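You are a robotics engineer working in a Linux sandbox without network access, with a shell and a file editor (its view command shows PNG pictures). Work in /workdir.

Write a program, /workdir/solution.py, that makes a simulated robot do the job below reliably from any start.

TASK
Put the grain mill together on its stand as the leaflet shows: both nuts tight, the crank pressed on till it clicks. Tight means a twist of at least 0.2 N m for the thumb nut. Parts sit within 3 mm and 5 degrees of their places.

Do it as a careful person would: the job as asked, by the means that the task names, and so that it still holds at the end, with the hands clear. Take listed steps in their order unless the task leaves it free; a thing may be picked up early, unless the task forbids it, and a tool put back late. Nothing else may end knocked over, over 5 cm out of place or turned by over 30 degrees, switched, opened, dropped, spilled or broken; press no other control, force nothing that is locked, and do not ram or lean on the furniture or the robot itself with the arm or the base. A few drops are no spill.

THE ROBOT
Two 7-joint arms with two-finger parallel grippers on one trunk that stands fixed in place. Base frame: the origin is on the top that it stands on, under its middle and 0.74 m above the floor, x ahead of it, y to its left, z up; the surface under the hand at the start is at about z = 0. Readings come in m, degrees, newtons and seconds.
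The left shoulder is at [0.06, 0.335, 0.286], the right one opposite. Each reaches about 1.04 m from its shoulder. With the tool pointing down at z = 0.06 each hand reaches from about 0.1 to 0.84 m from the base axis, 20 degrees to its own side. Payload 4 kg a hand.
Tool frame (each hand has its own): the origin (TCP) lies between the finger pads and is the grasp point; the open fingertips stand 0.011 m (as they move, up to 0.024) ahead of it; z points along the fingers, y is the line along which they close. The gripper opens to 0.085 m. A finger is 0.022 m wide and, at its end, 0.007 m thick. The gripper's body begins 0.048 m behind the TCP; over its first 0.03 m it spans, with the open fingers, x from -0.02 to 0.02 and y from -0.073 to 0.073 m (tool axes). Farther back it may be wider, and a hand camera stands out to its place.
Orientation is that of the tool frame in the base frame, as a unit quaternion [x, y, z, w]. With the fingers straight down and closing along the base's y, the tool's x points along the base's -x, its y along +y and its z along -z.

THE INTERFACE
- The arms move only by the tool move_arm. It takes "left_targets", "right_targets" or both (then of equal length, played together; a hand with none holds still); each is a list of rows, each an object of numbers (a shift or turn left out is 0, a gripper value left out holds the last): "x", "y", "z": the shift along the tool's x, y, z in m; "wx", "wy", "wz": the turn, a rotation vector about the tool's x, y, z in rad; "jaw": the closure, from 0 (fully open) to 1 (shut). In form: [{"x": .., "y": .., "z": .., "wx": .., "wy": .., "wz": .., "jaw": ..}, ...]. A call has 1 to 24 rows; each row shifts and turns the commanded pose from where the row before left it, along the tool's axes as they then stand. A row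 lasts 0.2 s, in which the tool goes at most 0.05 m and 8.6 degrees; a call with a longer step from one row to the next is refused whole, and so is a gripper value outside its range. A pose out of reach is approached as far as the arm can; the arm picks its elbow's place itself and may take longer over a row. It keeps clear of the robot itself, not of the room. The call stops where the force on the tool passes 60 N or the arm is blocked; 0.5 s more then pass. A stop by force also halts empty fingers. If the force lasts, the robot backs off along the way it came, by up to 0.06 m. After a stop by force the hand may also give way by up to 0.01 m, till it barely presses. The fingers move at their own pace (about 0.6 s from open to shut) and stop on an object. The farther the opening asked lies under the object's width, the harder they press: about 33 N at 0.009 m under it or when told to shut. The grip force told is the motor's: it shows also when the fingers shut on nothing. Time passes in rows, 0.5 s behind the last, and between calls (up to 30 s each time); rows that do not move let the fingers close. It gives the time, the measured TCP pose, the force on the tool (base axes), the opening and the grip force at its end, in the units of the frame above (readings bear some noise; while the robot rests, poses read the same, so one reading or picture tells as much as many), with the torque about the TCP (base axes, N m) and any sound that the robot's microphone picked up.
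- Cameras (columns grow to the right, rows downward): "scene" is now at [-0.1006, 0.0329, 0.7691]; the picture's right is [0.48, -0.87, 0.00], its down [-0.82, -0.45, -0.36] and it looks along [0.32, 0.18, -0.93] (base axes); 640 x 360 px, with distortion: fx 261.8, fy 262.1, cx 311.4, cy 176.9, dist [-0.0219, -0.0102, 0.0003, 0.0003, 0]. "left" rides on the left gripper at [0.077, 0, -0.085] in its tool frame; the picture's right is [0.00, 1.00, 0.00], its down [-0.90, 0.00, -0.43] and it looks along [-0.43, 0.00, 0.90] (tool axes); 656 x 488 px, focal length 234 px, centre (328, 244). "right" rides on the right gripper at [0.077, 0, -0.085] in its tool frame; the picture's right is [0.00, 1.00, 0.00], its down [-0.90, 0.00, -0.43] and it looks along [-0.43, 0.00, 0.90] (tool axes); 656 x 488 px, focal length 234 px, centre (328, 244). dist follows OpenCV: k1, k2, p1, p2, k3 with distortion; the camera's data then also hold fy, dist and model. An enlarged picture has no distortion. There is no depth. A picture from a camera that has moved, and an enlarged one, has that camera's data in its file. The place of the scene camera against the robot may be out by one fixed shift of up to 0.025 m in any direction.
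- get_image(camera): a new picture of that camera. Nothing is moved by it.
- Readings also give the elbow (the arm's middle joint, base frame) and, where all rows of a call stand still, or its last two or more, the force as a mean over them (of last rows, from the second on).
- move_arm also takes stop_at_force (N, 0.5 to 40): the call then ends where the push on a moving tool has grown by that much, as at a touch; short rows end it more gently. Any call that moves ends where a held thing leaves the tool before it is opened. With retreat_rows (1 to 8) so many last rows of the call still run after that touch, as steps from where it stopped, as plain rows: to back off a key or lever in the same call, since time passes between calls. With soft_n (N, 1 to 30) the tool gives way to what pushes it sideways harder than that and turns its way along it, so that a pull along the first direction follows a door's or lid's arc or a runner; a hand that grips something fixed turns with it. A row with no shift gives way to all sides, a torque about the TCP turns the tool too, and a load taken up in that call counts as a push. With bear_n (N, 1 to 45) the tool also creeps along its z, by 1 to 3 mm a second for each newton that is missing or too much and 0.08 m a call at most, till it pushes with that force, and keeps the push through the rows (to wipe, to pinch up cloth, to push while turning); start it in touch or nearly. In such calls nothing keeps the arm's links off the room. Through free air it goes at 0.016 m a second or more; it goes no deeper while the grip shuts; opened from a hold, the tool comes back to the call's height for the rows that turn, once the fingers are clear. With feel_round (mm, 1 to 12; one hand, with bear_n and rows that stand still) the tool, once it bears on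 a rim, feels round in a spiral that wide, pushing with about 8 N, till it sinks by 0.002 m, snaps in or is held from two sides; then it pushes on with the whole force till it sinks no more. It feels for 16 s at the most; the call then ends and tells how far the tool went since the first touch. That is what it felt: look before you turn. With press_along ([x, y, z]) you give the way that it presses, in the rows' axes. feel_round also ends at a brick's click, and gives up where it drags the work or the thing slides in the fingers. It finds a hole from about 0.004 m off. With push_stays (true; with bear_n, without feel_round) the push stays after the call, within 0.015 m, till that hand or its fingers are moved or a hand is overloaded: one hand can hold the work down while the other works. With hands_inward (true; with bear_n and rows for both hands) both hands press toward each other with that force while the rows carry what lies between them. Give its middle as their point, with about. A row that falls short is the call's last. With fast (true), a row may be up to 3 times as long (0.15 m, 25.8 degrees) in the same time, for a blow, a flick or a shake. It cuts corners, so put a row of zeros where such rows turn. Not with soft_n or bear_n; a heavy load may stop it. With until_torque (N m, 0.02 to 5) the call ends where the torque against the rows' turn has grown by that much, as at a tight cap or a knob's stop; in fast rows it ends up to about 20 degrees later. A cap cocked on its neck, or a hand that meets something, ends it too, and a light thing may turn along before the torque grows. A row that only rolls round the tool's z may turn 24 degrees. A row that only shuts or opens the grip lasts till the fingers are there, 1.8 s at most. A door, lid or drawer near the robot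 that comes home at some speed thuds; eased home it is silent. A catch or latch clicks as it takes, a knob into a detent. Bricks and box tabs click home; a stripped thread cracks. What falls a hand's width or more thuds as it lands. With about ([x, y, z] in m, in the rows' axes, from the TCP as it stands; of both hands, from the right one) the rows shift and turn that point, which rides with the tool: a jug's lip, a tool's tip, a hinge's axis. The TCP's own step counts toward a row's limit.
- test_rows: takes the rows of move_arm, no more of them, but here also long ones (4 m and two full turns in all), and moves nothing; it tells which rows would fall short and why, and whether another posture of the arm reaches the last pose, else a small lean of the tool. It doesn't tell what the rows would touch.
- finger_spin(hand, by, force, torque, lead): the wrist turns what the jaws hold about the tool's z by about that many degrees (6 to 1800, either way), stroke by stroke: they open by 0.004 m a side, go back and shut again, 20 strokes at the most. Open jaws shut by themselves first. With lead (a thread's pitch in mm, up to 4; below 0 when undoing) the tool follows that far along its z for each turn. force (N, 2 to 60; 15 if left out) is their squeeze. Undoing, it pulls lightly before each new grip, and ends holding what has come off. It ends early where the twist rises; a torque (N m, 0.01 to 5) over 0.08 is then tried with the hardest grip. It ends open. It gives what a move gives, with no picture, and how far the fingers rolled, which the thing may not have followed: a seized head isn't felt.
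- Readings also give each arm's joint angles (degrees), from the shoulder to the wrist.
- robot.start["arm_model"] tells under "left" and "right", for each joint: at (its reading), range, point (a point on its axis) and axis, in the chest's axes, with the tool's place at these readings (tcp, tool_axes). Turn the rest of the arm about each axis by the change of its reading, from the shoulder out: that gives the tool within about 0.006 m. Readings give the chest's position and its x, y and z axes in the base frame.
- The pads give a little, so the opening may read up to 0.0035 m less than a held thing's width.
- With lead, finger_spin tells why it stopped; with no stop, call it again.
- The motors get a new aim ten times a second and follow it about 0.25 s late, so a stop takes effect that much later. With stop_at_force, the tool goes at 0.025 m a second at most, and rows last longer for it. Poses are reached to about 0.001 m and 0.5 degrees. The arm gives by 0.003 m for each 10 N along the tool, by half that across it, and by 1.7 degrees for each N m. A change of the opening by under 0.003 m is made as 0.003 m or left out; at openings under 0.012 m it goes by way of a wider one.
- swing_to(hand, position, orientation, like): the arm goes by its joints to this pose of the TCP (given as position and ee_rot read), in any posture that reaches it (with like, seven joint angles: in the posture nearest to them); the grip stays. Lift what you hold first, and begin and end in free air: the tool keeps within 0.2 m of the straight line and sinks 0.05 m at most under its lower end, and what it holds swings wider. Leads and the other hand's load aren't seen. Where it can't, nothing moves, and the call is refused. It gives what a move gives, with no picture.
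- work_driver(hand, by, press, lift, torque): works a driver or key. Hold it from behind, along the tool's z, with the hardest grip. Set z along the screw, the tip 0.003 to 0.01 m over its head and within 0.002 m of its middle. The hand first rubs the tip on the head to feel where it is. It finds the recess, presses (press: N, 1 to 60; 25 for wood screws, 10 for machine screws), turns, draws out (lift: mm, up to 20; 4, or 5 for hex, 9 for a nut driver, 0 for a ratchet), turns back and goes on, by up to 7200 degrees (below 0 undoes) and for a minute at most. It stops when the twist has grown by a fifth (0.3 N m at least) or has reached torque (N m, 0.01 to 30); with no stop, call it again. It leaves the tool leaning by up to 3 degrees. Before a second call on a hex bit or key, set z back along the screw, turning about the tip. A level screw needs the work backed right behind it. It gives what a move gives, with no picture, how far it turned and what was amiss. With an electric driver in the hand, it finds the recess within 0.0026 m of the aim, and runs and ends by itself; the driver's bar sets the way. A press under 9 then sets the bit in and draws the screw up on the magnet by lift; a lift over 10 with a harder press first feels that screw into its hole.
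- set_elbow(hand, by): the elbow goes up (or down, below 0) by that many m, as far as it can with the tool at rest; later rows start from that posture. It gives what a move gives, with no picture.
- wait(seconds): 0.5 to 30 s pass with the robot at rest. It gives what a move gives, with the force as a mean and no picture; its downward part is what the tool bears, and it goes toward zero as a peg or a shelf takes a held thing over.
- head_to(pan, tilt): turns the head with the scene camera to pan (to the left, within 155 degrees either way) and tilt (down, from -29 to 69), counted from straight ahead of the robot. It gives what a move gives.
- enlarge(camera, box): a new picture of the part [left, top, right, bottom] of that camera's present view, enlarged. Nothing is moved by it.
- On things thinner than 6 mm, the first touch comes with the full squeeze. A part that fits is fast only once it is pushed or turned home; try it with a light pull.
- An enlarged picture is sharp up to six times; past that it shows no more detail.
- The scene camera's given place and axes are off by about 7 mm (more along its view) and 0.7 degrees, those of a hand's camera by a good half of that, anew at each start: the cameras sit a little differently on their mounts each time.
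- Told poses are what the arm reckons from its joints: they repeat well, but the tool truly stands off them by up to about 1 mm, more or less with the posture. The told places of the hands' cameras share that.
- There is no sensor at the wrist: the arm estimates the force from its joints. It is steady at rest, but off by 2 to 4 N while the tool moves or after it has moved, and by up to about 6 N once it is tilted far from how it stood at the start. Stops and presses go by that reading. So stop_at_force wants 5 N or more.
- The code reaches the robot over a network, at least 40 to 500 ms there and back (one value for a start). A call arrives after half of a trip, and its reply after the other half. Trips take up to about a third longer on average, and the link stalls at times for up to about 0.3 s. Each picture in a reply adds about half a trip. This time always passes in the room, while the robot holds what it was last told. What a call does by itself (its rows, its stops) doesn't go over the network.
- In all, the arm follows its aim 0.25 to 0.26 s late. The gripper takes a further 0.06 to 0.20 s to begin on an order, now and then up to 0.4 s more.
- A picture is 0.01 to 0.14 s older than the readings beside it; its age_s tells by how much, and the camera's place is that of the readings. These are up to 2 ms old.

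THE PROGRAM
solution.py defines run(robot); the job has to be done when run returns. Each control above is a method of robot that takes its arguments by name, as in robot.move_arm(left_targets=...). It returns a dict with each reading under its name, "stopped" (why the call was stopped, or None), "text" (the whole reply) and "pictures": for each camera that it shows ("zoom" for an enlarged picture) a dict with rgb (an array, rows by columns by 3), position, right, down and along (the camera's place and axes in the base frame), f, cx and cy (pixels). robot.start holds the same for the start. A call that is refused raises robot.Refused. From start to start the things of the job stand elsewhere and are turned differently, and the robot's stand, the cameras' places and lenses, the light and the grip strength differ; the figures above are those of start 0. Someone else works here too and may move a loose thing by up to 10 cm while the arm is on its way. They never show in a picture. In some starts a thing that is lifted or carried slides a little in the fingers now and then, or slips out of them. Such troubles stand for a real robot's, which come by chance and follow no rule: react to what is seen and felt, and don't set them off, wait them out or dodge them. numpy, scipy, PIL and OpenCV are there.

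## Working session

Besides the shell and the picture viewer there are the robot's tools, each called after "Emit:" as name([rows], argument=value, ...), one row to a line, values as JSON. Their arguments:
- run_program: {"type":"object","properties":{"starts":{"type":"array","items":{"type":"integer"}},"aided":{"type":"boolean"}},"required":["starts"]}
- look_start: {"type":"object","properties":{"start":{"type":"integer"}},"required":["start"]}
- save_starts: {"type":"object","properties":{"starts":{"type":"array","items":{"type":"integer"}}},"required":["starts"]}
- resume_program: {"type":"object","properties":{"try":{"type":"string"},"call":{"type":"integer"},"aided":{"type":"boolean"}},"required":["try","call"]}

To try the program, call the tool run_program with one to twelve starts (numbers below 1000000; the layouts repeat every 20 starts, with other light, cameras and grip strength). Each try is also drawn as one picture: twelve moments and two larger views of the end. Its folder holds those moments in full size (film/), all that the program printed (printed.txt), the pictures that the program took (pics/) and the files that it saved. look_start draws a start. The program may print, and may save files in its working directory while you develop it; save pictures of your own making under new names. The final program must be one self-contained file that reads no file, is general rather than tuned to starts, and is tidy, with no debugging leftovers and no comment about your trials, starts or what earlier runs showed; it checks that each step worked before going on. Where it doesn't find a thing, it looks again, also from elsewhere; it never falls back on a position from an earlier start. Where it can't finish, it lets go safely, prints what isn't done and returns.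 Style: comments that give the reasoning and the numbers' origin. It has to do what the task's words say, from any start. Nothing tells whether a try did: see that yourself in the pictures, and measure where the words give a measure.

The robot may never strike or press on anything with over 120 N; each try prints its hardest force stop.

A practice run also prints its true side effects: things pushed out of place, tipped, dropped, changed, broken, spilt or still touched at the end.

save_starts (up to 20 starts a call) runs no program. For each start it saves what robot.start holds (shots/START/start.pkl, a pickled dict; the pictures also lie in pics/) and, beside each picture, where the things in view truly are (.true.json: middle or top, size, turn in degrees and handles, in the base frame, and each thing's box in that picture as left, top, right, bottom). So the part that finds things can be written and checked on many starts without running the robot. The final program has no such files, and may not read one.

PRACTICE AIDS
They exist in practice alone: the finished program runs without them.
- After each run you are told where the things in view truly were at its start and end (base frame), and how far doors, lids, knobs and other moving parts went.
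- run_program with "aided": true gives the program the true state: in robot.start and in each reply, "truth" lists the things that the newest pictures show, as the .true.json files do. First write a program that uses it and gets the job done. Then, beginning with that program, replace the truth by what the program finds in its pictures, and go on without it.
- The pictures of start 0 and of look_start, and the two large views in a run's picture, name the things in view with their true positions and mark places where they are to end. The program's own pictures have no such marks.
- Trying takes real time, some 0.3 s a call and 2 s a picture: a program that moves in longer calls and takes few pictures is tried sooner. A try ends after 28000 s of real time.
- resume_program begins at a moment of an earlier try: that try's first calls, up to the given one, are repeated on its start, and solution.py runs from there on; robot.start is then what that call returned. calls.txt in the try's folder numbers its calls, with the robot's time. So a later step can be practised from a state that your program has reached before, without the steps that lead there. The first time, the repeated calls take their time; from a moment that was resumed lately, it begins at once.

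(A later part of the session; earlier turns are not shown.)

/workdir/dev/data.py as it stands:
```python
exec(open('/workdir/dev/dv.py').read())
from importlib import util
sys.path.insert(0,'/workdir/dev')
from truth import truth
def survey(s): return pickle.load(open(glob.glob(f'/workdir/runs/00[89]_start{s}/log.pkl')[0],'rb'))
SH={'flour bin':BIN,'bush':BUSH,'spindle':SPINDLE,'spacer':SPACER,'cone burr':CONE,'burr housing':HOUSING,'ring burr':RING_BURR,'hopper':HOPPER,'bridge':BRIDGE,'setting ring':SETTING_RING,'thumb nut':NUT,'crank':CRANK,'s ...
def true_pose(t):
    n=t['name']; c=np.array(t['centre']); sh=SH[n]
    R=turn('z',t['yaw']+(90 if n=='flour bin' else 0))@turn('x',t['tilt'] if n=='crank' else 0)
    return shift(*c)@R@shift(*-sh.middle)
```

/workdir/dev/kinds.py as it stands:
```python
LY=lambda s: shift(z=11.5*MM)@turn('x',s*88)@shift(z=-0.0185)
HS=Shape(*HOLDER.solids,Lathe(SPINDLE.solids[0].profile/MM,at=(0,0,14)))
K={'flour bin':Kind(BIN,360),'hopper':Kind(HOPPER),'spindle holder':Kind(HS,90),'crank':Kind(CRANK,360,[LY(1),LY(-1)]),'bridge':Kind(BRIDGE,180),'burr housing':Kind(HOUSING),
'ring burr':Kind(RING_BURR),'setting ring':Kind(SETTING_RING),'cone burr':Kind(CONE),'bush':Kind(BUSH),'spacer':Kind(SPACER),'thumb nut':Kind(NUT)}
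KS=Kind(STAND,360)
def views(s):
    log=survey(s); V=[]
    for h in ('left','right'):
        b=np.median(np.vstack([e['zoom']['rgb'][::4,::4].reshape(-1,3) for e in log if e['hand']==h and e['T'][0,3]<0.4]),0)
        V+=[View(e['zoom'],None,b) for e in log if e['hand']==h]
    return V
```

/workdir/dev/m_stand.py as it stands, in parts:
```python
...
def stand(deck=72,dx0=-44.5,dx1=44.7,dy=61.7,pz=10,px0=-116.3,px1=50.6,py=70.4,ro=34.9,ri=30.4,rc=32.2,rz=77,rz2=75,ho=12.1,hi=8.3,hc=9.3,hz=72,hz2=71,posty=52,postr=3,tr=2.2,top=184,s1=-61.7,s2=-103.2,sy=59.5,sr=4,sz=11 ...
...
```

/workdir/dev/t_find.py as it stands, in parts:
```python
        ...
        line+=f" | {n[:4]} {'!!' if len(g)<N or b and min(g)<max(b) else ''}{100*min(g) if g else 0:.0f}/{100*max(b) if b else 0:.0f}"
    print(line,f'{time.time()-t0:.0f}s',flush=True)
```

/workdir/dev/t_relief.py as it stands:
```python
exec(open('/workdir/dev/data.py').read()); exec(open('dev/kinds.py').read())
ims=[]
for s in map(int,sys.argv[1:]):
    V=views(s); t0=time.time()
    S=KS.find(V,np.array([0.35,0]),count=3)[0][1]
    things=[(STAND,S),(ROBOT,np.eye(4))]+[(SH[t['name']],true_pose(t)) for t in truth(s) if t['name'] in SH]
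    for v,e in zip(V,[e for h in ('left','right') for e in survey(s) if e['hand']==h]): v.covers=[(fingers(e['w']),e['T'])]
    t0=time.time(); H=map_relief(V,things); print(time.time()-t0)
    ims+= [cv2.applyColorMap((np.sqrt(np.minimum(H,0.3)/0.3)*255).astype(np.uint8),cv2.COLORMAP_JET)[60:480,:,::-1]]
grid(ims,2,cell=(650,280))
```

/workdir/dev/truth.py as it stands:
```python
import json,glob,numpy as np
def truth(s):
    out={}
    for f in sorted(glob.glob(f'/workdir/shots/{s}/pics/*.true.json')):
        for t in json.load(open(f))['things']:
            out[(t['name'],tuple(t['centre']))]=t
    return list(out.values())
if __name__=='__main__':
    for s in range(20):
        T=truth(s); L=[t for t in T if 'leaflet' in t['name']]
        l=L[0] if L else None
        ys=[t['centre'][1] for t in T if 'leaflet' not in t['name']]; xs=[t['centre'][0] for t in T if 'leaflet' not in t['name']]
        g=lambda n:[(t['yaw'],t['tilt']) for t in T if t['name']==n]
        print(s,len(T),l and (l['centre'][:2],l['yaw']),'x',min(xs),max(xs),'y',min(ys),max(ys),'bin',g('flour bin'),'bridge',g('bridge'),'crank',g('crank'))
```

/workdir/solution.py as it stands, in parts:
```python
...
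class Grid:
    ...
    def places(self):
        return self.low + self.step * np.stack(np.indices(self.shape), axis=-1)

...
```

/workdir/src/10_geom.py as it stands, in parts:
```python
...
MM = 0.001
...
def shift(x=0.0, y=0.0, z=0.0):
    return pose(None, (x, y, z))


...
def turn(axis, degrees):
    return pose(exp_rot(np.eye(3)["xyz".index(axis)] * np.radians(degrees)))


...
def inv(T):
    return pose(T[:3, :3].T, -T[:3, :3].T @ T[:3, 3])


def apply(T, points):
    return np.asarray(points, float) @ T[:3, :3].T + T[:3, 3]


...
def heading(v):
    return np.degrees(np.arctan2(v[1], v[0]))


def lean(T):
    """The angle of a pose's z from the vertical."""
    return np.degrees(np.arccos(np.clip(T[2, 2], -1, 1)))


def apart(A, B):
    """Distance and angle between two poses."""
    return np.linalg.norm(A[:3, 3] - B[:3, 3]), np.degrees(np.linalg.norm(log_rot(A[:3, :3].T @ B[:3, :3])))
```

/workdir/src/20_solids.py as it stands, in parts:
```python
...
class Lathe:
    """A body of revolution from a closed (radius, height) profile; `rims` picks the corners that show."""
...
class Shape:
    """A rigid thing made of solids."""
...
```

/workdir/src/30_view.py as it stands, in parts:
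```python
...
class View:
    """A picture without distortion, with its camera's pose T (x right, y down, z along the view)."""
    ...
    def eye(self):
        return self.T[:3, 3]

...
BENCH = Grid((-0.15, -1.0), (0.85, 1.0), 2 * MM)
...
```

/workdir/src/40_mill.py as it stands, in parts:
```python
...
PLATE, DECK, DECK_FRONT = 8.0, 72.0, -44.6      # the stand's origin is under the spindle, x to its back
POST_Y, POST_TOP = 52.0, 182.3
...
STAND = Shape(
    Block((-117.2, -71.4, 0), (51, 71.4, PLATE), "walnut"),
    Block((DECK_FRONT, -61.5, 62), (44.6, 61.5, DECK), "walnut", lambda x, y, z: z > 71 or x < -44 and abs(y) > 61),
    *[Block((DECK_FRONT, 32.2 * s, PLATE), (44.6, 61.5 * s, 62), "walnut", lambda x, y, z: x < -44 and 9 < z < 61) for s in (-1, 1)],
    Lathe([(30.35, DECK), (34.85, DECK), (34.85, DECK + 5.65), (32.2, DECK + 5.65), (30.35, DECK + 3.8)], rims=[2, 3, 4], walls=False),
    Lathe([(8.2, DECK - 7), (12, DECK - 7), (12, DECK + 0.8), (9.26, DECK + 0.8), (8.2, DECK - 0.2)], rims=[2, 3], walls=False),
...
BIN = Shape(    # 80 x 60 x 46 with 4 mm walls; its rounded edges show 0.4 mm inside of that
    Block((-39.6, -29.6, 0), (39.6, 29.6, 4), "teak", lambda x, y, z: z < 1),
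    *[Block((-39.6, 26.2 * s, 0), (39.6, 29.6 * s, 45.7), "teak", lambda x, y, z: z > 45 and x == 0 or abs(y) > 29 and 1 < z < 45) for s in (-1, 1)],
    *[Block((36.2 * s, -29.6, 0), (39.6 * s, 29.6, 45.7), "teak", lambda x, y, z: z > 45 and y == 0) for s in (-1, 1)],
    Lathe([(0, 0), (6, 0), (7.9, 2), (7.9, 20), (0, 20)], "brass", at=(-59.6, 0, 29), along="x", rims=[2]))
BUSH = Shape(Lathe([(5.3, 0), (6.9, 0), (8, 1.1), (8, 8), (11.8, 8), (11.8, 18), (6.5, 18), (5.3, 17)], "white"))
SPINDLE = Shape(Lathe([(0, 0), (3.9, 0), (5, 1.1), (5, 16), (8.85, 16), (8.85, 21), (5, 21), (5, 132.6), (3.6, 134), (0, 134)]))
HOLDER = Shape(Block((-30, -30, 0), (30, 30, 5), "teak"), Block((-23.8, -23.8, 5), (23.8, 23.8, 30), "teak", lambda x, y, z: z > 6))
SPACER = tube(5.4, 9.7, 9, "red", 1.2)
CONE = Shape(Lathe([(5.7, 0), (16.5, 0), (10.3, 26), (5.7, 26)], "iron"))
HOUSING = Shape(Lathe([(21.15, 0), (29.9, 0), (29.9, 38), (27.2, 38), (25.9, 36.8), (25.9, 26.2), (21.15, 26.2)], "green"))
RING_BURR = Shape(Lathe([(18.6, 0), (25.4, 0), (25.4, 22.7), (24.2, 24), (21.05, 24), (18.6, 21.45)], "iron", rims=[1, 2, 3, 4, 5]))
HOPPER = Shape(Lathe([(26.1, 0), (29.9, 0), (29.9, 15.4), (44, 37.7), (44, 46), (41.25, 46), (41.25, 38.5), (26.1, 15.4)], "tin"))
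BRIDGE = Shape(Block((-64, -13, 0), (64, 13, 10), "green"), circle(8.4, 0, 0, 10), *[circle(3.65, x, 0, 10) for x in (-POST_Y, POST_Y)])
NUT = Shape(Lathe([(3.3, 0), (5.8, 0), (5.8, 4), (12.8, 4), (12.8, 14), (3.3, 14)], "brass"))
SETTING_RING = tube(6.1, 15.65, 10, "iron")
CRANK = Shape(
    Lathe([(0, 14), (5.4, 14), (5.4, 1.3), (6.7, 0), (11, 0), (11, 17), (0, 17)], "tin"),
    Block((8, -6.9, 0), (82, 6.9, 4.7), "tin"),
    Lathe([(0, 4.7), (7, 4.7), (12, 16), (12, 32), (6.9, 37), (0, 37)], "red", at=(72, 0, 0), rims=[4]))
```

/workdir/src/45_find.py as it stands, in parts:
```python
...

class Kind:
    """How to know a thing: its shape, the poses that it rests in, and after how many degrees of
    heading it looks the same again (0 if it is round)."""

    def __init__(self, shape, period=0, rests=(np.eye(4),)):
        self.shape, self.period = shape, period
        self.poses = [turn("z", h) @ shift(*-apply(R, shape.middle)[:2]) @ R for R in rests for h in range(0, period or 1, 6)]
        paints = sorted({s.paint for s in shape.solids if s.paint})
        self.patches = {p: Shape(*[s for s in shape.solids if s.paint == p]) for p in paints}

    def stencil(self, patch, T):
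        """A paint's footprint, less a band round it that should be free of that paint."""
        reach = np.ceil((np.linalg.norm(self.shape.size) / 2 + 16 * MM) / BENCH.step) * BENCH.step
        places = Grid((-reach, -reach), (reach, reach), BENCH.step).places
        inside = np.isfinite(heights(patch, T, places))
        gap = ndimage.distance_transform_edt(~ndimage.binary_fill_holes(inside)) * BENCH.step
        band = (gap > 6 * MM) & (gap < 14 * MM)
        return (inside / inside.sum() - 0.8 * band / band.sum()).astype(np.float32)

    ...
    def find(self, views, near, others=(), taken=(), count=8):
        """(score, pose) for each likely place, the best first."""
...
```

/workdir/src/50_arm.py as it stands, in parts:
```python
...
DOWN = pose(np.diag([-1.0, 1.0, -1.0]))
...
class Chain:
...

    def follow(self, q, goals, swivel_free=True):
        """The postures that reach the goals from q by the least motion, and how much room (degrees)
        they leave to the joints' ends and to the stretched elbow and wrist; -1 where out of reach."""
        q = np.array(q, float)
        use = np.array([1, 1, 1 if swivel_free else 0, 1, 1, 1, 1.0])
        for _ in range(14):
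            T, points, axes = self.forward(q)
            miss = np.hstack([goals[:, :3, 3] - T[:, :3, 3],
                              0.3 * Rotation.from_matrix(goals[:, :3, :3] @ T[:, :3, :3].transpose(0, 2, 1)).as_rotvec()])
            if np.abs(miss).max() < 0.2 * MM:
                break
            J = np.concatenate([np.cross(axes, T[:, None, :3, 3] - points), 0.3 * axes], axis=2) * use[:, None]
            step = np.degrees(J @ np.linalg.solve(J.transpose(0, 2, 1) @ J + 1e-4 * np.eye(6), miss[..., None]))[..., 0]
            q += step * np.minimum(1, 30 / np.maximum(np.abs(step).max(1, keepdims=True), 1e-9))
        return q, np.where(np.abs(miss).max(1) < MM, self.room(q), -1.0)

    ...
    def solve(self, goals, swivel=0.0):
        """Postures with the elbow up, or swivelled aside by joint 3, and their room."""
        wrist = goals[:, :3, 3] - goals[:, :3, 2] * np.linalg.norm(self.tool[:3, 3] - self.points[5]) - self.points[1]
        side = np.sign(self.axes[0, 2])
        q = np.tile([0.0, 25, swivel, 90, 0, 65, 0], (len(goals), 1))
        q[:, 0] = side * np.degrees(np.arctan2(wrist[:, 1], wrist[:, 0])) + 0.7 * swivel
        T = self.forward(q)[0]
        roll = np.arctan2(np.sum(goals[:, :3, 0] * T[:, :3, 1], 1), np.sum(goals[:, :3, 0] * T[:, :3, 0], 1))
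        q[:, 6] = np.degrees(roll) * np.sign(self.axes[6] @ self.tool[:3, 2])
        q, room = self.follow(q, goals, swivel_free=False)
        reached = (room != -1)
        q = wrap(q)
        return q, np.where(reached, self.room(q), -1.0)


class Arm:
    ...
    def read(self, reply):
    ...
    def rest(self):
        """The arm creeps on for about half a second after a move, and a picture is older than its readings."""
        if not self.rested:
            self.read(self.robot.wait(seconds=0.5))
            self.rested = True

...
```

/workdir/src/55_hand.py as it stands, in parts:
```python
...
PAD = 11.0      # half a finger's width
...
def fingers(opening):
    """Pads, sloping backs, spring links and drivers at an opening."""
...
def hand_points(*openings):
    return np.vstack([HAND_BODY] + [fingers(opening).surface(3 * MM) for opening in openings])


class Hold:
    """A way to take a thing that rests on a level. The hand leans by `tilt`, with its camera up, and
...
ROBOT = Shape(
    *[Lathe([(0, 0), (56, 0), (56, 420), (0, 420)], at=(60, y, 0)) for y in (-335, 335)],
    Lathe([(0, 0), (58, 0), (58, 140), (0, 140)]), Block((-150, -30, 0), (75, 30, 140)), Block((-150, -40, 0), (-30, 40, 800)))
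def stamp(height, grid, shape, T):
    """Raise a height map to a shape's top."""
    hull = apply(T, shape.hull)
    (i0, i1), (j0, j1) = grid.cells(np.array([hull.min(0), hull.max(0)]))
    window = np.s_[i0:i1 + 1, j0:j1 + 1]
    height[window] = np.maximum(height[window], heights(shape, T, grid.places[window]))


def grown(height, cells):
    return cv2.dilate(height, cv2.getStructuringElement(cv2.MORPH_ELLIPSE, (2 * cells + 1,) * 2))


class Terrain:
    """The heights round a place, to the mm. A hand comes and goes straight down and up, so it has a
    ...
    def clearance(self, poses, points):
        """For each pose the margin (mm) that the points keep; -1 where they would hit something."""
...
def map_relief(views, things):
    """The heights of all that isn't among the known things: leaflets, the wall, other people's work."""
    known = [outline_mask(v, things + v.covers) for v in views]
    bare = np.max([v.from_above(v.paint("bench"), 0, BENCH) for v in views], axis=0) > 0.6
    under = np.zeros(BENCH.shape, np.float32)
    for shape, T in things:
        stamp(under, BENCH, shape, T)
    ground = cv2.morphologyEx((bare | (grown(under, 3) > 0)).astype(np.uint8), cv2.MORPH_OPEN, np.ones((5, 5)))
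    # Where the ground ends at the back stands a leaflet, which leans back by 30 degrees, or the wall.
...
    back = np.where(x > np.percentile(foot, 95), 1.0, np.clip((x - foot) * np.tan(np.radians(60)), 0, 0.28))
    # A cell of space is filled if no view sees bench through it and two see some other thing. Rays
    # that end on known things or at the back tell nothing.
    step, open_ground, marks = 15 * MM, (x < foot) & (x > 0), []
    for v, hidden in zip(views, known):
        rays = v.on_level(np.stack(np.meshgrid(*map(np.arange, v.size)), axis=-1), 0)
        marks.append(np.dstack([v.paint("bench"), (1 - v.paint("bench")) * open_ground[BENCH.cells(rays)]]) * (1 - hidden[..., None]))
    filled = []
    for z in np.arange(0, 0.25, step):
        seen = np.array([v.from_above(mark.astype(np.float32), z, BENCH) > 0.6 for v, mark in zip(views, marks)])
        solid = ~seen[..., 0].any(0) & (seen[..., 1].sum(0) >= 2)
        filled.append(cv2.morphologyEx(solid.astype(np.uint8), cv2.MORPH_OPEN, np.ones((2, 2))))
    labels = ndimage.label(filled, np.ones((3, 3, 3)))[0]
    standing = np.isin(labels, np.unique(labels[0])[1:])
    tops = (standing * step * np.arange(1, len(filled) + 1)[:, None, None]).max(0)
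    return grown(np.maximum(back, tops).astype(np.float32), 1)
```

View /tmp/m.png

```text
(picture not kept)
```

```bash
cd /workdir && export OMP_NUM_THREADS=1 && python3 - <<'E'
s=open('/workdir/src/55_hand.py').read()
old=s[s.index("    ground = cv2.morphologyEx((bare"):s.index("    back = np.where(x > np.percentile")]
new='''    ground = cv2.morphologyEx((bare | (grown(under, 3) > 0)).astype(np.uint8), cv2.MORPH_OPEN, np.ones((5, 5)))
    # Where the ground ends at the back stands a leaflet, which leans back by 30 degrees, or the wall.
    x = BENCH.places[..., 0]
    labels = ndimage.label((ground == 0) & (x > 0.2))[0]
    foot = ndimage.median_filter(np.where(labels == labels[-1, 0], x, 1).min(0), 101, mode="nearest")
'''
s=s.replace(old,new)
open('/workdir/src/55_hand.py','w').write(s)
E
python3 dev/t_relief.py 0 7 19 1 2 13 >/dev/null
```

```text
(no output)
```

View /tmp/m.png

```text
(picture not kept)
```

```bash
cd /workdir && export OMP_NUM_THREADS=1 && python3 - <<'E'
s=open('/workdir/src/55_hand.py').read()
s=s.replace("15 * MM, (x < foot) & (x > 0), []","15 * MM, (x < foot - 15 * MM) & (x > 0), []")
s=s.replace("""    standing = np.isin(labels, np.unique(labels[0])[1:])
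""","""    # What counts stands on the bench with a foot of 1.5 square cm or more.
    standing = np.isin(labels, np.flatnonzero(np.bincount(labels[0][labels[0] > 0], minlength=1) > 36))
""")
open('/workdir/src/55_hand.py','w').write(s)

s=open('/workdir/src/45_find.py').read()
old=s[s.index('class Kind:'):s.index('    def stencil')]
new='''class Rest:
    """One way in which a thing rests on the bench: its pose T there, after how many degrees of heading
    it looks the same again (0 if it is round), and the holds that it offers."""

    def __init__(self, shape, holds=(), period=0, T=np.eye(4)):
        self.shape, self.holds, self.period, self.T = shape, holds, period, T
        self.poses = [turn("z", h) @ shift(*-apply(T, shape.middle)[:2]) @ T for h in range(0, period or 1, 6)]
        paints = sorted({s.paint for s in shape.solids if s.paint})
        self.patches = {p: Shape(*[s for s in shape.solids if s.paint == p]) for p in paints}

    def alike(self, T):
        """The poses that look the same as T."""
        return [T @ inv(self.T) @ turn("z", h) @ self.T for h in range(0, 360, self.period or 10)]

'''
s=s.replace(old,new)
open('/workdir/src/45_find.py','w').write(s)
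E
cat > src/60_parts.py <<'E'
# ----------------------------------------------------------------------------------------------
# The parts: how they rest, how they are held and where they go
# ----------------------------------------------------------------------------------------------

def plain_holds(width, low, **where):
    """Straight down if there is room; else with the pads a little to one side, or leaning."""
    return ([Hold(width, low, **where)] + [Hold(width, low, 0, PAD + s, cost=0.5, **where) for s in (-4, 4)]
            + [Hold(width, low, tilt, 5, cost=0.5, **where) for tilt in (15, 25, 35)])


def past_the_spindle(width, low, aside):
    """The spindle stands higher over a low seat than the palm does over the fingertips, so the hand has
    to lean. From 35 degrees on the backs of the fingers also pass the posts. The plain holds serve to
    bring a part out of a tight corner."""
    return [Hold(width, low, tilt, aside, cost=-1) for tilt in (35, 40, 45)] + plain_holds(width, low)


class Part:
    """rests[0] is upright. seat: its pose on the stand. mouth: the height of its underside, in mm, at
    which it meets what takes it. guide: "spindle" or "posts" if it is threaded on them."""

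    def __init__(self, name, rests, seat=None, mouth=None, guide=None):
        self.name, self.rests, self.seat, self.guide = name, rests, seat, guide
        self.shape, self.mouth = rests[0].shape, mouth and mouth * MM
        self.T, self.rest, self.mounted = None, rests[0], False
        self.not_at = []        # places where a close look didn't show it

    def __str__(self):
        return self.name


def mill_parts():
    """The parts in the leaflet's order. Each seat follows from the sizes of the parts under it."""
    def at(z, y=0.0, yaw=0.0):
        return shift(0, y * MM, z * MM) @ turn("z", yaw)

    both = (0, 180)
    flour_bin = Rest(BIN, [hold for yaw in both for hold in (
        [Hold(60, 28, tilt, at=(-26, 0), yaw=yaw) for tilt in (0, 15, 30)]
        + [Hold(60, 24, tilt, at=(x, 0), yaw=yaw, cost=2) for x in (0, 26) for tilt in (0, 20, 35)]
        + [Hold(4, 30, tilt, at=(0, y), yaw=yaw, cost=2.5) for y in (-28, 28) for tilt in (0, 20, 35)])], 360)
    bush, nut = Rest(BUSH, plain_holds(23.6, 9.5)), Rest(NUT, plain_holds(25.6, 5))
    bridge = Rest(BRIDGE, [Hold(26, 1.5, tilt, PAD if tilt == 0 else 4, at=(x, 0), cost=abs(x) / 30)
                           for x in (0, -25, 25) for tilt in (0, 20, 35)], 180)
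    # The crank lies on its hub and its knob. A hold on the knob that leans by about 45 degrees leans
    # as much the other way once the crank stands.
    on_its_side = [Rest(CRANK, [Hold(24, 1.5, tilt, 0, at=(72, -5.5 * s), yaw=90 * turned, cost=abs(tilt - 45) / 10 + (turned == s))
                                for tilt in (35, 45, 55) for turned in (-s,)]
                        + [Hold(24, 4, tilt, at=(72, -5.5 * s), yaw=yaw) for tilt in (0, 20) for yaw in (-90, 90)]
                        + [Hold(4.7, 6, tilt, at=(40, 16 * s), yaw=yaw, cost=0.3) for tilt in (0, 20) for yaw in both],
                        360, shift(z=11.5 * MM) @ turn("x", 88 * s) @ shift(z=-18.5 * MM)) for s in (-1, 1)]
    top = 200.8     # of the spindle
    return [
        Part("flour bin", [flour_bin], at(PLATE)),
        Part("lower bush", [bush], at(64.8), 72.8),
        Part("spindle", [Rest(SPINDLE, [Hold(10, 112, tilt) for tilt in (0, 15)])], at(66.8), 82.8),
        Part("spacer", [Rest(SPACER, past_the_spindle(19.4, 1, 3))], at(87.8), top, "spindle"),
        Part("cone burr", [Rest(CONE, past_the_spindle(27.5, 5, 10))], at(96.8), top, "spindle"),
        Part("burr housing", [Rest(HOUSING, past_the_spindle(59.8, 15, 14))], at(DECK), 77.7),
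        Part("ring burr", [Rest(RING_BURR, past_the_spindle(50.8, 13, 7))], at(98), 110),
        Part("hopper", [Rest(HOPPER, [Hold(3, 39, tilt, PAD if tilt == 0 else 6, at=(0, 42.6), yaw=yaw)
                                      for tilt in (0, 15, 30) for yaw in both])], at(110), 122),
        Part("bridge", [bridge], at(156, yaw=90), POST_TOP, "posts"),
        Part("left thumb nut", [nut], at(166, POST_Y), POST_TOP, "posts"),
        Part("right thumb nut", [nut], at(166, -POST_Y), POST_TOP, "posts"),
        Part("upper bush", [bush], at(158), top, "spindle"),
        Part("setting ring", [Rest(SETTING_RING, plain_holds(31.3, 1.5))], at(176), top, "spindle"),
        Part("crank", [Rest(CRANK, [Hold(22, 2, yaw=yaw) for yaw in both], 360)] + on_its_side, at(186.8, yaw=-90), top, "spindle"),
    ]


# The spindle is found by the holder that it stands in, with its foot 14 mm over the bench.
IN_HOLDER = shift(z=14 * MM)
LOADED_HOLDER = Rest(Shape(*HOLDER.solids, Lathe(SPINDLE.solids[0].profile / MM, at=(0, 0, 14))), period=90)
E
cat > src/65_plan.py <<'E'
# ----------------------------------------------------------------------------------------------
# What stands where, and planning a part's way
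# ----------------------------------------------------------------------------------------------

GAP, RELEASE_GAP = 6 * MM, 2.5 * MM     # between each pad and the part, on the way to it and from it
# Swings keep what is carried over the mill, the highest thing in front of the leaflets (0.21 m), even
# if they sink by the 0.05 m that the robot's description allows for.
CEILING = 0.26


class Mishap(Exception):
    """A step didn't work out as planned."""


class Station:
    """A tool pose near the work, the pose straight over it that an arm swings to, and its posture there."""

    def __init__(self, cost, T, above, posture):
        self.cost, self.T, self.above, self.posture = cost, T, above, posture


class Plan:
    """An arm takes a part with one hold (`grip`: the tool in the part's frame) and brings it elsewhere."""

    def __init__(self, arm, hold, grip, picks, places):
        self.arm, self.hold, self.grip, self.picks, self.places = arm, hold, grip, picks, places
        self.cost = hold.cost + picks[0].cost + places[0].cost


class Bench:
    def __init__(self, arms):
        self.arms, self.parts = arms, mill_parts()
        self.holder = Part("spindle holder", [LOADED_HOLDER])
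        self.stand = None
        self.relief = np.zeros(BENCH.shape, np.float32)
        self.barred = []        # (arm, tool pose) that the robot couldn't reach after all

    def part(self, name):
        return next(p for p in self.parts if p.name == name)

    def things(self, but=None, near=None, reach=0.2):
        """(shape, pose) of all that is known."""
        known = [(STAND, self.stand), (HOLDER, self.holder.T)] + [(p.shape, p.T) for p in self.parts if p is not but]
        return [(shape, T) for shape, T in known if T is not None and (near is None or np.linalg.norm(T[:2, 3] - near[:2]) < reach)]

    def terrain(self, place, but=None):
        return Terrain(place, self.relief, self.things(but, place, 0.45) + [(ROBOT, np.eye(4))])

    def stations(self, poses, points, terrain, height):
        """For each arm the tool poses that it reaches with room for the hand, the best first."""
        poses = np.array(poses)
        margins = terrain.clearance(poses, points)
        poses, margins = poses[margins >= 0], margins[margins >= 0]
        found = {arm: [] for arm in self.arms}
        if not len(poses):
            return found
        swivels = np.array([0.0, -35, 35, -70, 70])
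        lows = np.tile(poses, (len(swivels), 1, 1))
        highs = lows.copy()
        highs[:, 2, 3] = np.maximum(height, lows[:, 2, 3] + 0.03)
        swivel = np.repeat(swivels, len(poses))
        for arm in self.arms:
            q, room = arm.chain.solve(highs, swivel)
            low_q, low_room = arm.chain.follow(q, lows)
            room = np.minimum(room, low_room)
            cost = (np.tile(6 / (1 + margins), len(swivels)) + np.maximum(0, 22 - room) / 8 + np.abs(swivel) / 60
                    + np.abs(low_q[:, 6]) / 400 + np.abs(low_q[:, 3] - 100) / 100)
            cost = np.where(room > 4, cost, np.inf).reshape(len(swivels), -1)
            for i, k in enumerate(cost.argmin(0) * len(poses) + np.arange(len(poses))):
                if np.isfinite(cost.flat[k]) and not any(a is arm and np.less(apart(T, poses[i]), (0.015, 20)).all() for a, T in self.barred):
                    found[arm].append(Station(cost.flat[k], poses[i], highs[k], q[k]))
            found[arm].sort(key=lambda s: s.cost)
        return found

    def plan(self, part, goals, arms=None):
        """The best way to bring a part to one of the goals, which lie at one place; or None."""
        here, there = self.terrain(part.T[:3, 3], part), self.terrain(goals[0][:3, 3], part)
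        best = None
        for hold in sorted(part.rest.holds, key=lambda h: h.cost):
            if best and best.cost < hold.cost + 1.5:
                break
            grip = inv(part.rest.T) @ hold.T
            places = self.stations([T @ grip for T in goals], hand_points(hold.width, hold.width + 2 * RELEASE_GAP), there,
                                   carrying_height(part.shape, goals[0], grip))
            if not any(places.values()):
                continue
            picks = self.stations([T @ grip for T in part.rest.alike(part.T)], hand_points(hold.width, hold.width + 2 * GAP), here,
                                  carrying_height(part.shape, part.T, grip))
            for arm in arms or self.arms:
                if picks[arm] and places[arm]:
                    plan = Plan(arm, hold, grip, picks[arm], places[arm])
                    best = plan if best is None or plan.cost < best.cost else best
        return best

    def free_spots(self, part):
        """Places to set a part down at: well clear of all else, and handy to the stand and both arms."""
        height = self.relief.copy()
        for shape, T in self.things(part) + [(ROBOT, np.eye(4))]:
            stamp(height, BENCH, shape, T)
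        room = np.minimum(ndimage.distance_transform_edt(height == 0), ndimage.distance_transform_edt(height < 0.05) - 20) * BENCH.step
        room -= np.hypot(*part.shape.size[:2]) / 2
        x, y = np.moveaxis(BENCH.places, -1, 0)
        merit = np.minimum(room, 0.05) - 0.1 * np.hypot(x - 0.3, y - 0.6 * self.stand[1, 3])
        merit[(room < 0.01) | (x < 0.14) | (x > 0.5)] = -np.inf
        while np.isfinite(merit.max()) and merit.max() > -0.06:
            place = BENCH.places[np.unravel_index(merit.argmax(), merit.shape)]
            merit[np.linalg.norm(BENCH.places - place, axis=2) < 0.07] = -np.inf
            yield place


def carrying_height(shape, T, grip):
    """The TCP's height at which a part that is held in the pose T passes over everything."""
    return CEILING + max((T @ grip)[2, 3] - apply(T, shape.hull)[:, 2].min(), 0.025)
E
python3 - <<'E'
s=open('/workdir/src/50_arm.py').read()
s=s.replace('''    def follow(self, q, goals, swivel_free=True):
        """The postures that reach the goals from q by the least motion, and how much room (degrees)
        they leave to the joints' ends and to the stretched elbow and wrist; -1 where out of reach."""
        q = np.array(q, float)
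        use = np.array([1, 1, 1 if swivel_free else 0, 1, 1, 1, 1.0])
''','''    def follow(self, q, goals):
        """The postures that reach the goals from q with joint 3 held, and how much room (degrees) they
        leave to the joints' ends and to the stretched elbow and wrist; -1 where out of reach."""
        q = np.array(q, float)
        use = np.array([1, 1, 0, 1, 1, 1, 1.0])
''')
s=s.replace('''        q = np.tile([0.0, 25, swivel, 90, 0, 65, 0], (len(goals), 1))
''','''        q = np.tile([0.0, 25, 0, 90, 0, 65, 0], (len(goals), 1))
        q[:, 2] = swivel
''').replace("self.follow(q, goals, swivel_free=False)","self.follow(q, goals)")
open('/workdir/src/50_arm.py','w').write(s)
E
cat > dev/t_plan.py <<'E'
exec(open('/workdir/dev/data.py').read())
def views(s):
    log=survey(s); V=[]
    for h in ('left','right'):
        b=np.median(np.vstack([e['zoom']['rgb'][::4,::4].reshape(-1,3) for e in log if e['hand']==h and e['T'][0,3]<0.4]),0)
        for e in log:
            if e['hand']==h:
                v=View(e['zoom'],None,b); v.covers=[(fingers(e['w']),e['T'])]; V.append(v)
    return V
class R: pass
def world(s):
    r=R(); r.start=pickle.load(open(f'/workdir/shots/{s}/start.pkl','rb'))
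    B=Bench([Arm(r,'left'),Arm(r,'right')]); TR=truth(s); used=[]
    for p in B.parts+[B.holder]:
        t=[t for t in TR if p.name.endswith(t['name']) and t not in used and not(t['name']=='spindle' and p is B.holder)]
        if not t and p is B.holder: p.T=B.part('spindle').T@inv(IN_HOLDER); continue
        used.append(t[0]); p.T=true_pose(t[0])
        if p.name=='crank':
            p.rest=min(p.rests[1:],key=lambda r:np.linalg.norm(r.T[2,:3]-p.T[2,:3]))
            m=apply(p.T,p.shape.middle); p.T=shift(*m[:2])@turn('z',heading(p.T[:,0]))@p.rest.poses[0]
    f=f'/tmp/world{s}.pkl'
    if not os.path.exists(f):
        V=views(s); B.stand=Rest(STAND,period=360).find(V,np.array([0.35,0]),count=3)[0][1]
        pickle.dump((B.stand,map_relief(V,B.things()+[(ROBOT,np.eye(4))])),open(f,'wb'))
    B.stand,B.relief=pickle.load(open(f,'rb'))
    return B
if __name__=='__main__':
  for s in map(int,sys.argv[1:]):
    B=world(s); line=f'{s}:'; t0=time.time()
    for p in B.parts:
        seat=B.stand@p.seat
        if p.name=='crank':
            for spot in itertools.islice(B.free_spots(p),4):
                pl=B.plan(p,[shift(*spot)@turn('z',h)@p.rests[0].poses[0] for h in range(0,360,20)])
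                if pl: break
        else:
            pl=B.plan(p,p.rests[0].alike(seat@shift(x=-0.034 if p.name=='flour bin' else 0)))
        line+=f" {p.name.split()[-1][:4]}="+(f"{pl.arm.name[0]}{lean(pl.hold.T@DOWN):.0f}/{pl.picks[0].cost:.1f}/{pl.places[0].cost:.1f}" if pl else 'NONE')
        p.T=seat
    print(line,f'{time.time()-t0:.0f}s',flush=True)
E
(python3 dev/t_plan.py 0 1 2 3 4 5 6 7 8 9 > /tmp/p0.txt 2>&1 &) ; python3 dev/t_plan.py 10 11 12 13 14 15 16 17 18 19 > /tmp/p1.txt 2>&1; sleep 15; cat /tmp/p0.txt /tmp/p1.txt
```

```text
0: bin=r15/0.9/1.5 bush=l0/0.5/3.1 spin=r0/0.6/1.0 spac=r25/1.6/2.3 burr=l35/1.6/2.8 hous=r35/1.0/2.5 burr=r35/1.4/6.4 hopp=l0/0.7/2.0 brid=r0/1.5/1.4 nut=l0/1.3/1.3 nut=l0/0.5/1.3 bush=l0/0.5/3.0 ring=l0/0.8/1.3 cran=l35/2.3/0.6 9s
1: bin=r0/0.7/3.3 bush=l0/0.6/3.1 spin=r0/0.6/1.0 spac=r35/1.4/3.3 burr=r35/0.9/1.6 hous=r40/0.9/2.5 burr=r35/1.6/6.4 hopp=l0/0.7/2.0 brid=l0/1.9/1.3 nut=l0/1.0/1.3 nut=r0/0.6/1.3 bush=l0/0.8/3.0 ring=r0/0.7/1.4 cran=l35/1.1/0.6 9s
2: bin=r0/0.6/3.5 bush=r0/0.7/3.3 spin=l15/0.5/0.8 spac=r25/1.0/2.3 burr=r35/0.9/1.5 hous=r40/1.1/2.3 burr=r35/1.6/3.3 hopp=l15/1.6/2.3 brid=l0/0.6/1.5 nut=l0/1.8/1.4 nut=r0/0.6/1.4 bush=r0/0.6/3.3 ring=l0/0.5/1.4 cran=l45/0.9/1.1 9s
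3: bin=r0/0.9/3.2 bush=r0/0.7/3.1 spin=r0/0.6/1.0 spac=r35/0.9/3.3 burr=r35/1.5/1.6 hous=r35/0.9/2.5 burr=r35/1.5/3.4 hopp=l0/1.3/2.0 brid=l0/1.5/1.3 nut=r0/0.8/1.4 nut=r0/0.8/1.3 bush=l15/0.8/3.2 ring=r0/0.9/1.4 cran=r45/4.2/0.7 9s
4: bin=r15/0.6/1.5 bush=l25/0.9/3.5 spin=r0/0.7/1.0 spac=r35/0.9/3.3 burr=r35/1.0/1.6 hous=r40/0.9/2.5 burr=r35/1.5/6.4 hopp=r15/0.7/2.1 brid=l0/0.8/1.3 nut=r0/1.0/1.4 nut=l25/1.3/1.5 bush=l0/0.9/3.0 ring=l0/0.6/1.3 cran=NONE 10s
5: bin=r15/0.9/1.5 bush=l0/0.9/3.1 spin=l15/0.7/0.7 spac=r35/0.9/3.3 burr=r35/1.5/1.6 hous=r35/0.9/2.5 burr=r35/0.9/3.4 hopp=r15/0.6/2.1 brid=l0/1.8/1.3 nut=r15/0.7/1.3 nut=r0/0.8/1.3 bush=l15/0.7/3.2 ring=l0/0.6/1.3 cran=NONE 11s
6: bin=r15/2.2/1.5 bush=l0/0.8/3.1 spin=r0/0.7/1.0 spac=r35/0.8/3.3 burr=r35/2.1/1.6 hous=r40/0.9/2.5 burr=r40/0.9/3.5 hopp=r15/0.9/2.1 brid=l0/1.2/1.3 nut=r0/0.8/1.4 nut=r0/0.6/1.3 bush=l15/0.7/3.1 ring=l0/0.5/1.3 cran=l35/2.2/0.6 8s
7: bin=r15/0.7/1.5 bush=r0/0.5/3.3 spin=l0/0.5/0.6 spac=r35/0.9/3.3 burr=r35/1.1/1.5 hous=r40/1.0/2.3 burr=r35/0.9/6.3 hopp=r15/1.1/2.1 brid=l0/0.7/1.5 nut=l35/2.9/1.6 nut=r0/1.1/1.4 bush=r0/0.5/3.3 ring=l0/0.6/1.4 cran=NONE 12s
8: bin=l15/2.3/1.9 bush=l0/0.6/3.0 spin=r0/0.7/0.6 spac=r40/2.5/3.5 burr=l35/0.8/1.7 hous=r40/0.9/2.8 burr=l35/0.9/6.5 hopp=l0/0.7/2.0 brid=r0/0.8/1.4 nut=l0/1.3/1.2 nut=l25/0.9/1.4 bush=r0/0.6/3.1 ring=r0/0.7/1.3 cran=NONE 11s
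9: bin=r0/0.9/3.2 bush=r0/0.5/3.1 spin=l15/0.6/0.7 spac=l35/0.9/3.5 burr=l35/1.6/2.8 hous=r40/0.8/2.5 burr=r35/1.5/6.4 hopp=l0/0.7/2.0 brid=r20/0.8/1.4 nut=l0/0.6/1.3 nut=r0/0.6/1.3 bush=l0/0.5/3.0 ring=l0/0.7/1.3 cran=r45/1.5/0.7 8s
10: bin=l15/2.2/1.5 bush=r0/0.6/3.1 spin=l15/0.7/0.5 spac=l35/0.9/3.3 burr=l35/1.0/1.6 hous=r35/0.8/3.7 burr=l35/1.0/6.4 hopp=r0/0.6/2.0 brid=l0/0.7/1.4 nut=r0/0.8/1.3 nut=l0/0.6/1.4 bush=l0/1.4/3.1 ring=r0/0.6/1.3 cran=l35/1.8/0.7 8s
11: bin=r15/0.7/1.4 bush=l0/0.5/3.1 spin=l0/1.0/0.6 spac=r35/0.9/3.3 burr=r35/0.9/1.5 hous=r45/2.7/2.4 burr=r35/0.8/6.3 hopp=l0/1.4/2.1 brid=l0/0.7/1.4 nut=r0/0.6/1.6 nut=l0/0.6/1.2 bush=l0/0.6/3.1 ring=l0/0.7/1.3 cran=NONE 10s
12: bin=r15/1.4/2.9 bush=l0/0.9/3.0 spin=r0/1.5/0.6 spac=l35/0.8/3.4 burr=l35/0.8/1.7 hous=r35/0.8/3.8 burr=l35/1.0/6.5 hopp=r0/0.7/2.1 brid=l0/1.0/1.4 nut=r0/0.7/1.2 nut=l0/0.8/1.4 bush=l25/0.9/3.3 ring=l0/0.6/1.3 cran=r35/2.4/0.6 8s
13: bin=r15/1.6/1.5 bush=r0/0.6/3.1 spin=r0/0.6/1.0 spac=r35/1.6/3.3 burr=r35/0.9/1.6 hous=r35/0.8/2.5 burr=r35/1.5/6.4 hopp=l0/0.6/2.0 brid=l0/0.7/1.3 nut=r15/1.0/1.3 nut=r0/1.2/1.3 bush=l0/0.7/3.0 ring=l0/0.7/1.3 cran=l45/3.4/0.6 9s
14: bin=l15/4.4/4.2 bush=r0/0.9/3.3 spin=l0/1.0/0.6 spac=l35/3.9/4.1 burr=r35/1.4/1.5 hous=r35/1.0/2.3 burr=r35/0.8/6.3 hopp=l0/0.7/2.1 brid=l0/0.8/1.5 nut=r0/0.6/1.8 nut=l0/0.5/1.3 bush=l0/0.7/3.1 ring=l0/1.3/1.4 cran=l45/2.3/1.2 9s
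15: bin=r15/0.8/1.5 bush=l0/0.6/3.1 spin=r0/0.5/1.1 spac=r35/0.9/3.3 burr=r40/1.7/1.7 hous=r40/0.9/2.5 burr=r35/1.4/6.4 hopp=l0/0.7/2.0 brid=r0/1.3/1.4 nut=l35/4.0/1.5 nut=l0/0.5/1.3 bush=l0/1.3/3.0 ring=l0/0.6/1.3 cran=NONE 11s
16: bin=l15/1.0/1.5 bush=r0/0.6/3.1 spin=r0/0.7/0.5 spac=l35/0.9/3.3 burr=l35/1.0/1.6 hous=l40/1.5/2.5 burr=l35/0.9/3.4 hopp=r0/0.6/2.0 brid=l0/1.4/1.4 nut=r0/0.7/1.3 nut=r0/0.7/1.3 bush=l0/0.6/3.1 ring=r0/0.7/1.3 cran=NONE 10s
17: bin=r15/1.8/1.5 bush=r0/1.9/3.1 spin=r0/0.6/0.9 spac=r35/1.7/3.3 burr=r35/0.9/1.6 hous=r40/0.9/2.5 burr=r35/0.9/6.4 hopp=l0/0.8/2.0 brid=r0/0.8/1.4 nut=l0/1.3/1.3 nut=l0/0.7/1.3 bush=l0/0.6/3.0 ring=l0/0.8/1.3 cran=r45/2.6/0.7 9s
18: bin=r15/0.9/1.5 bush=l0/0.6/3.2 spin=l15/0.6/0.8 spac=r35/0.9/3.3 burr=r35/0.9/1.5 hous=r40/1.3/2.3 burr=r35/1.7/6.3 hopp=l0/0.7/2.1 brid=l0/1.4/1.5 nut=r35/1.0/1.4 nut=r15/0.7/1.3 bush=l0/0.5/3.1 ring=l0/0.5/1.4 cran=l45/0.9/0.8 10s
19: bin=NONE bush=r0/0.6/3.8 spin=r0/0.6/0.7 spac=r35/0.9/4.8 burr=r35/1.2/3.7 hous=r40/2.6/5.3 burr=r25/1.6/3.5 hopp=r0/0.6/2.3 brid=r20/1.0/1.7 nut=l25/0.8/1.5 nut=r0/1.6/1.4 bush=l25/0.8/3.4 ring=r25/1.6/1.7 cran=NONE 13s
```

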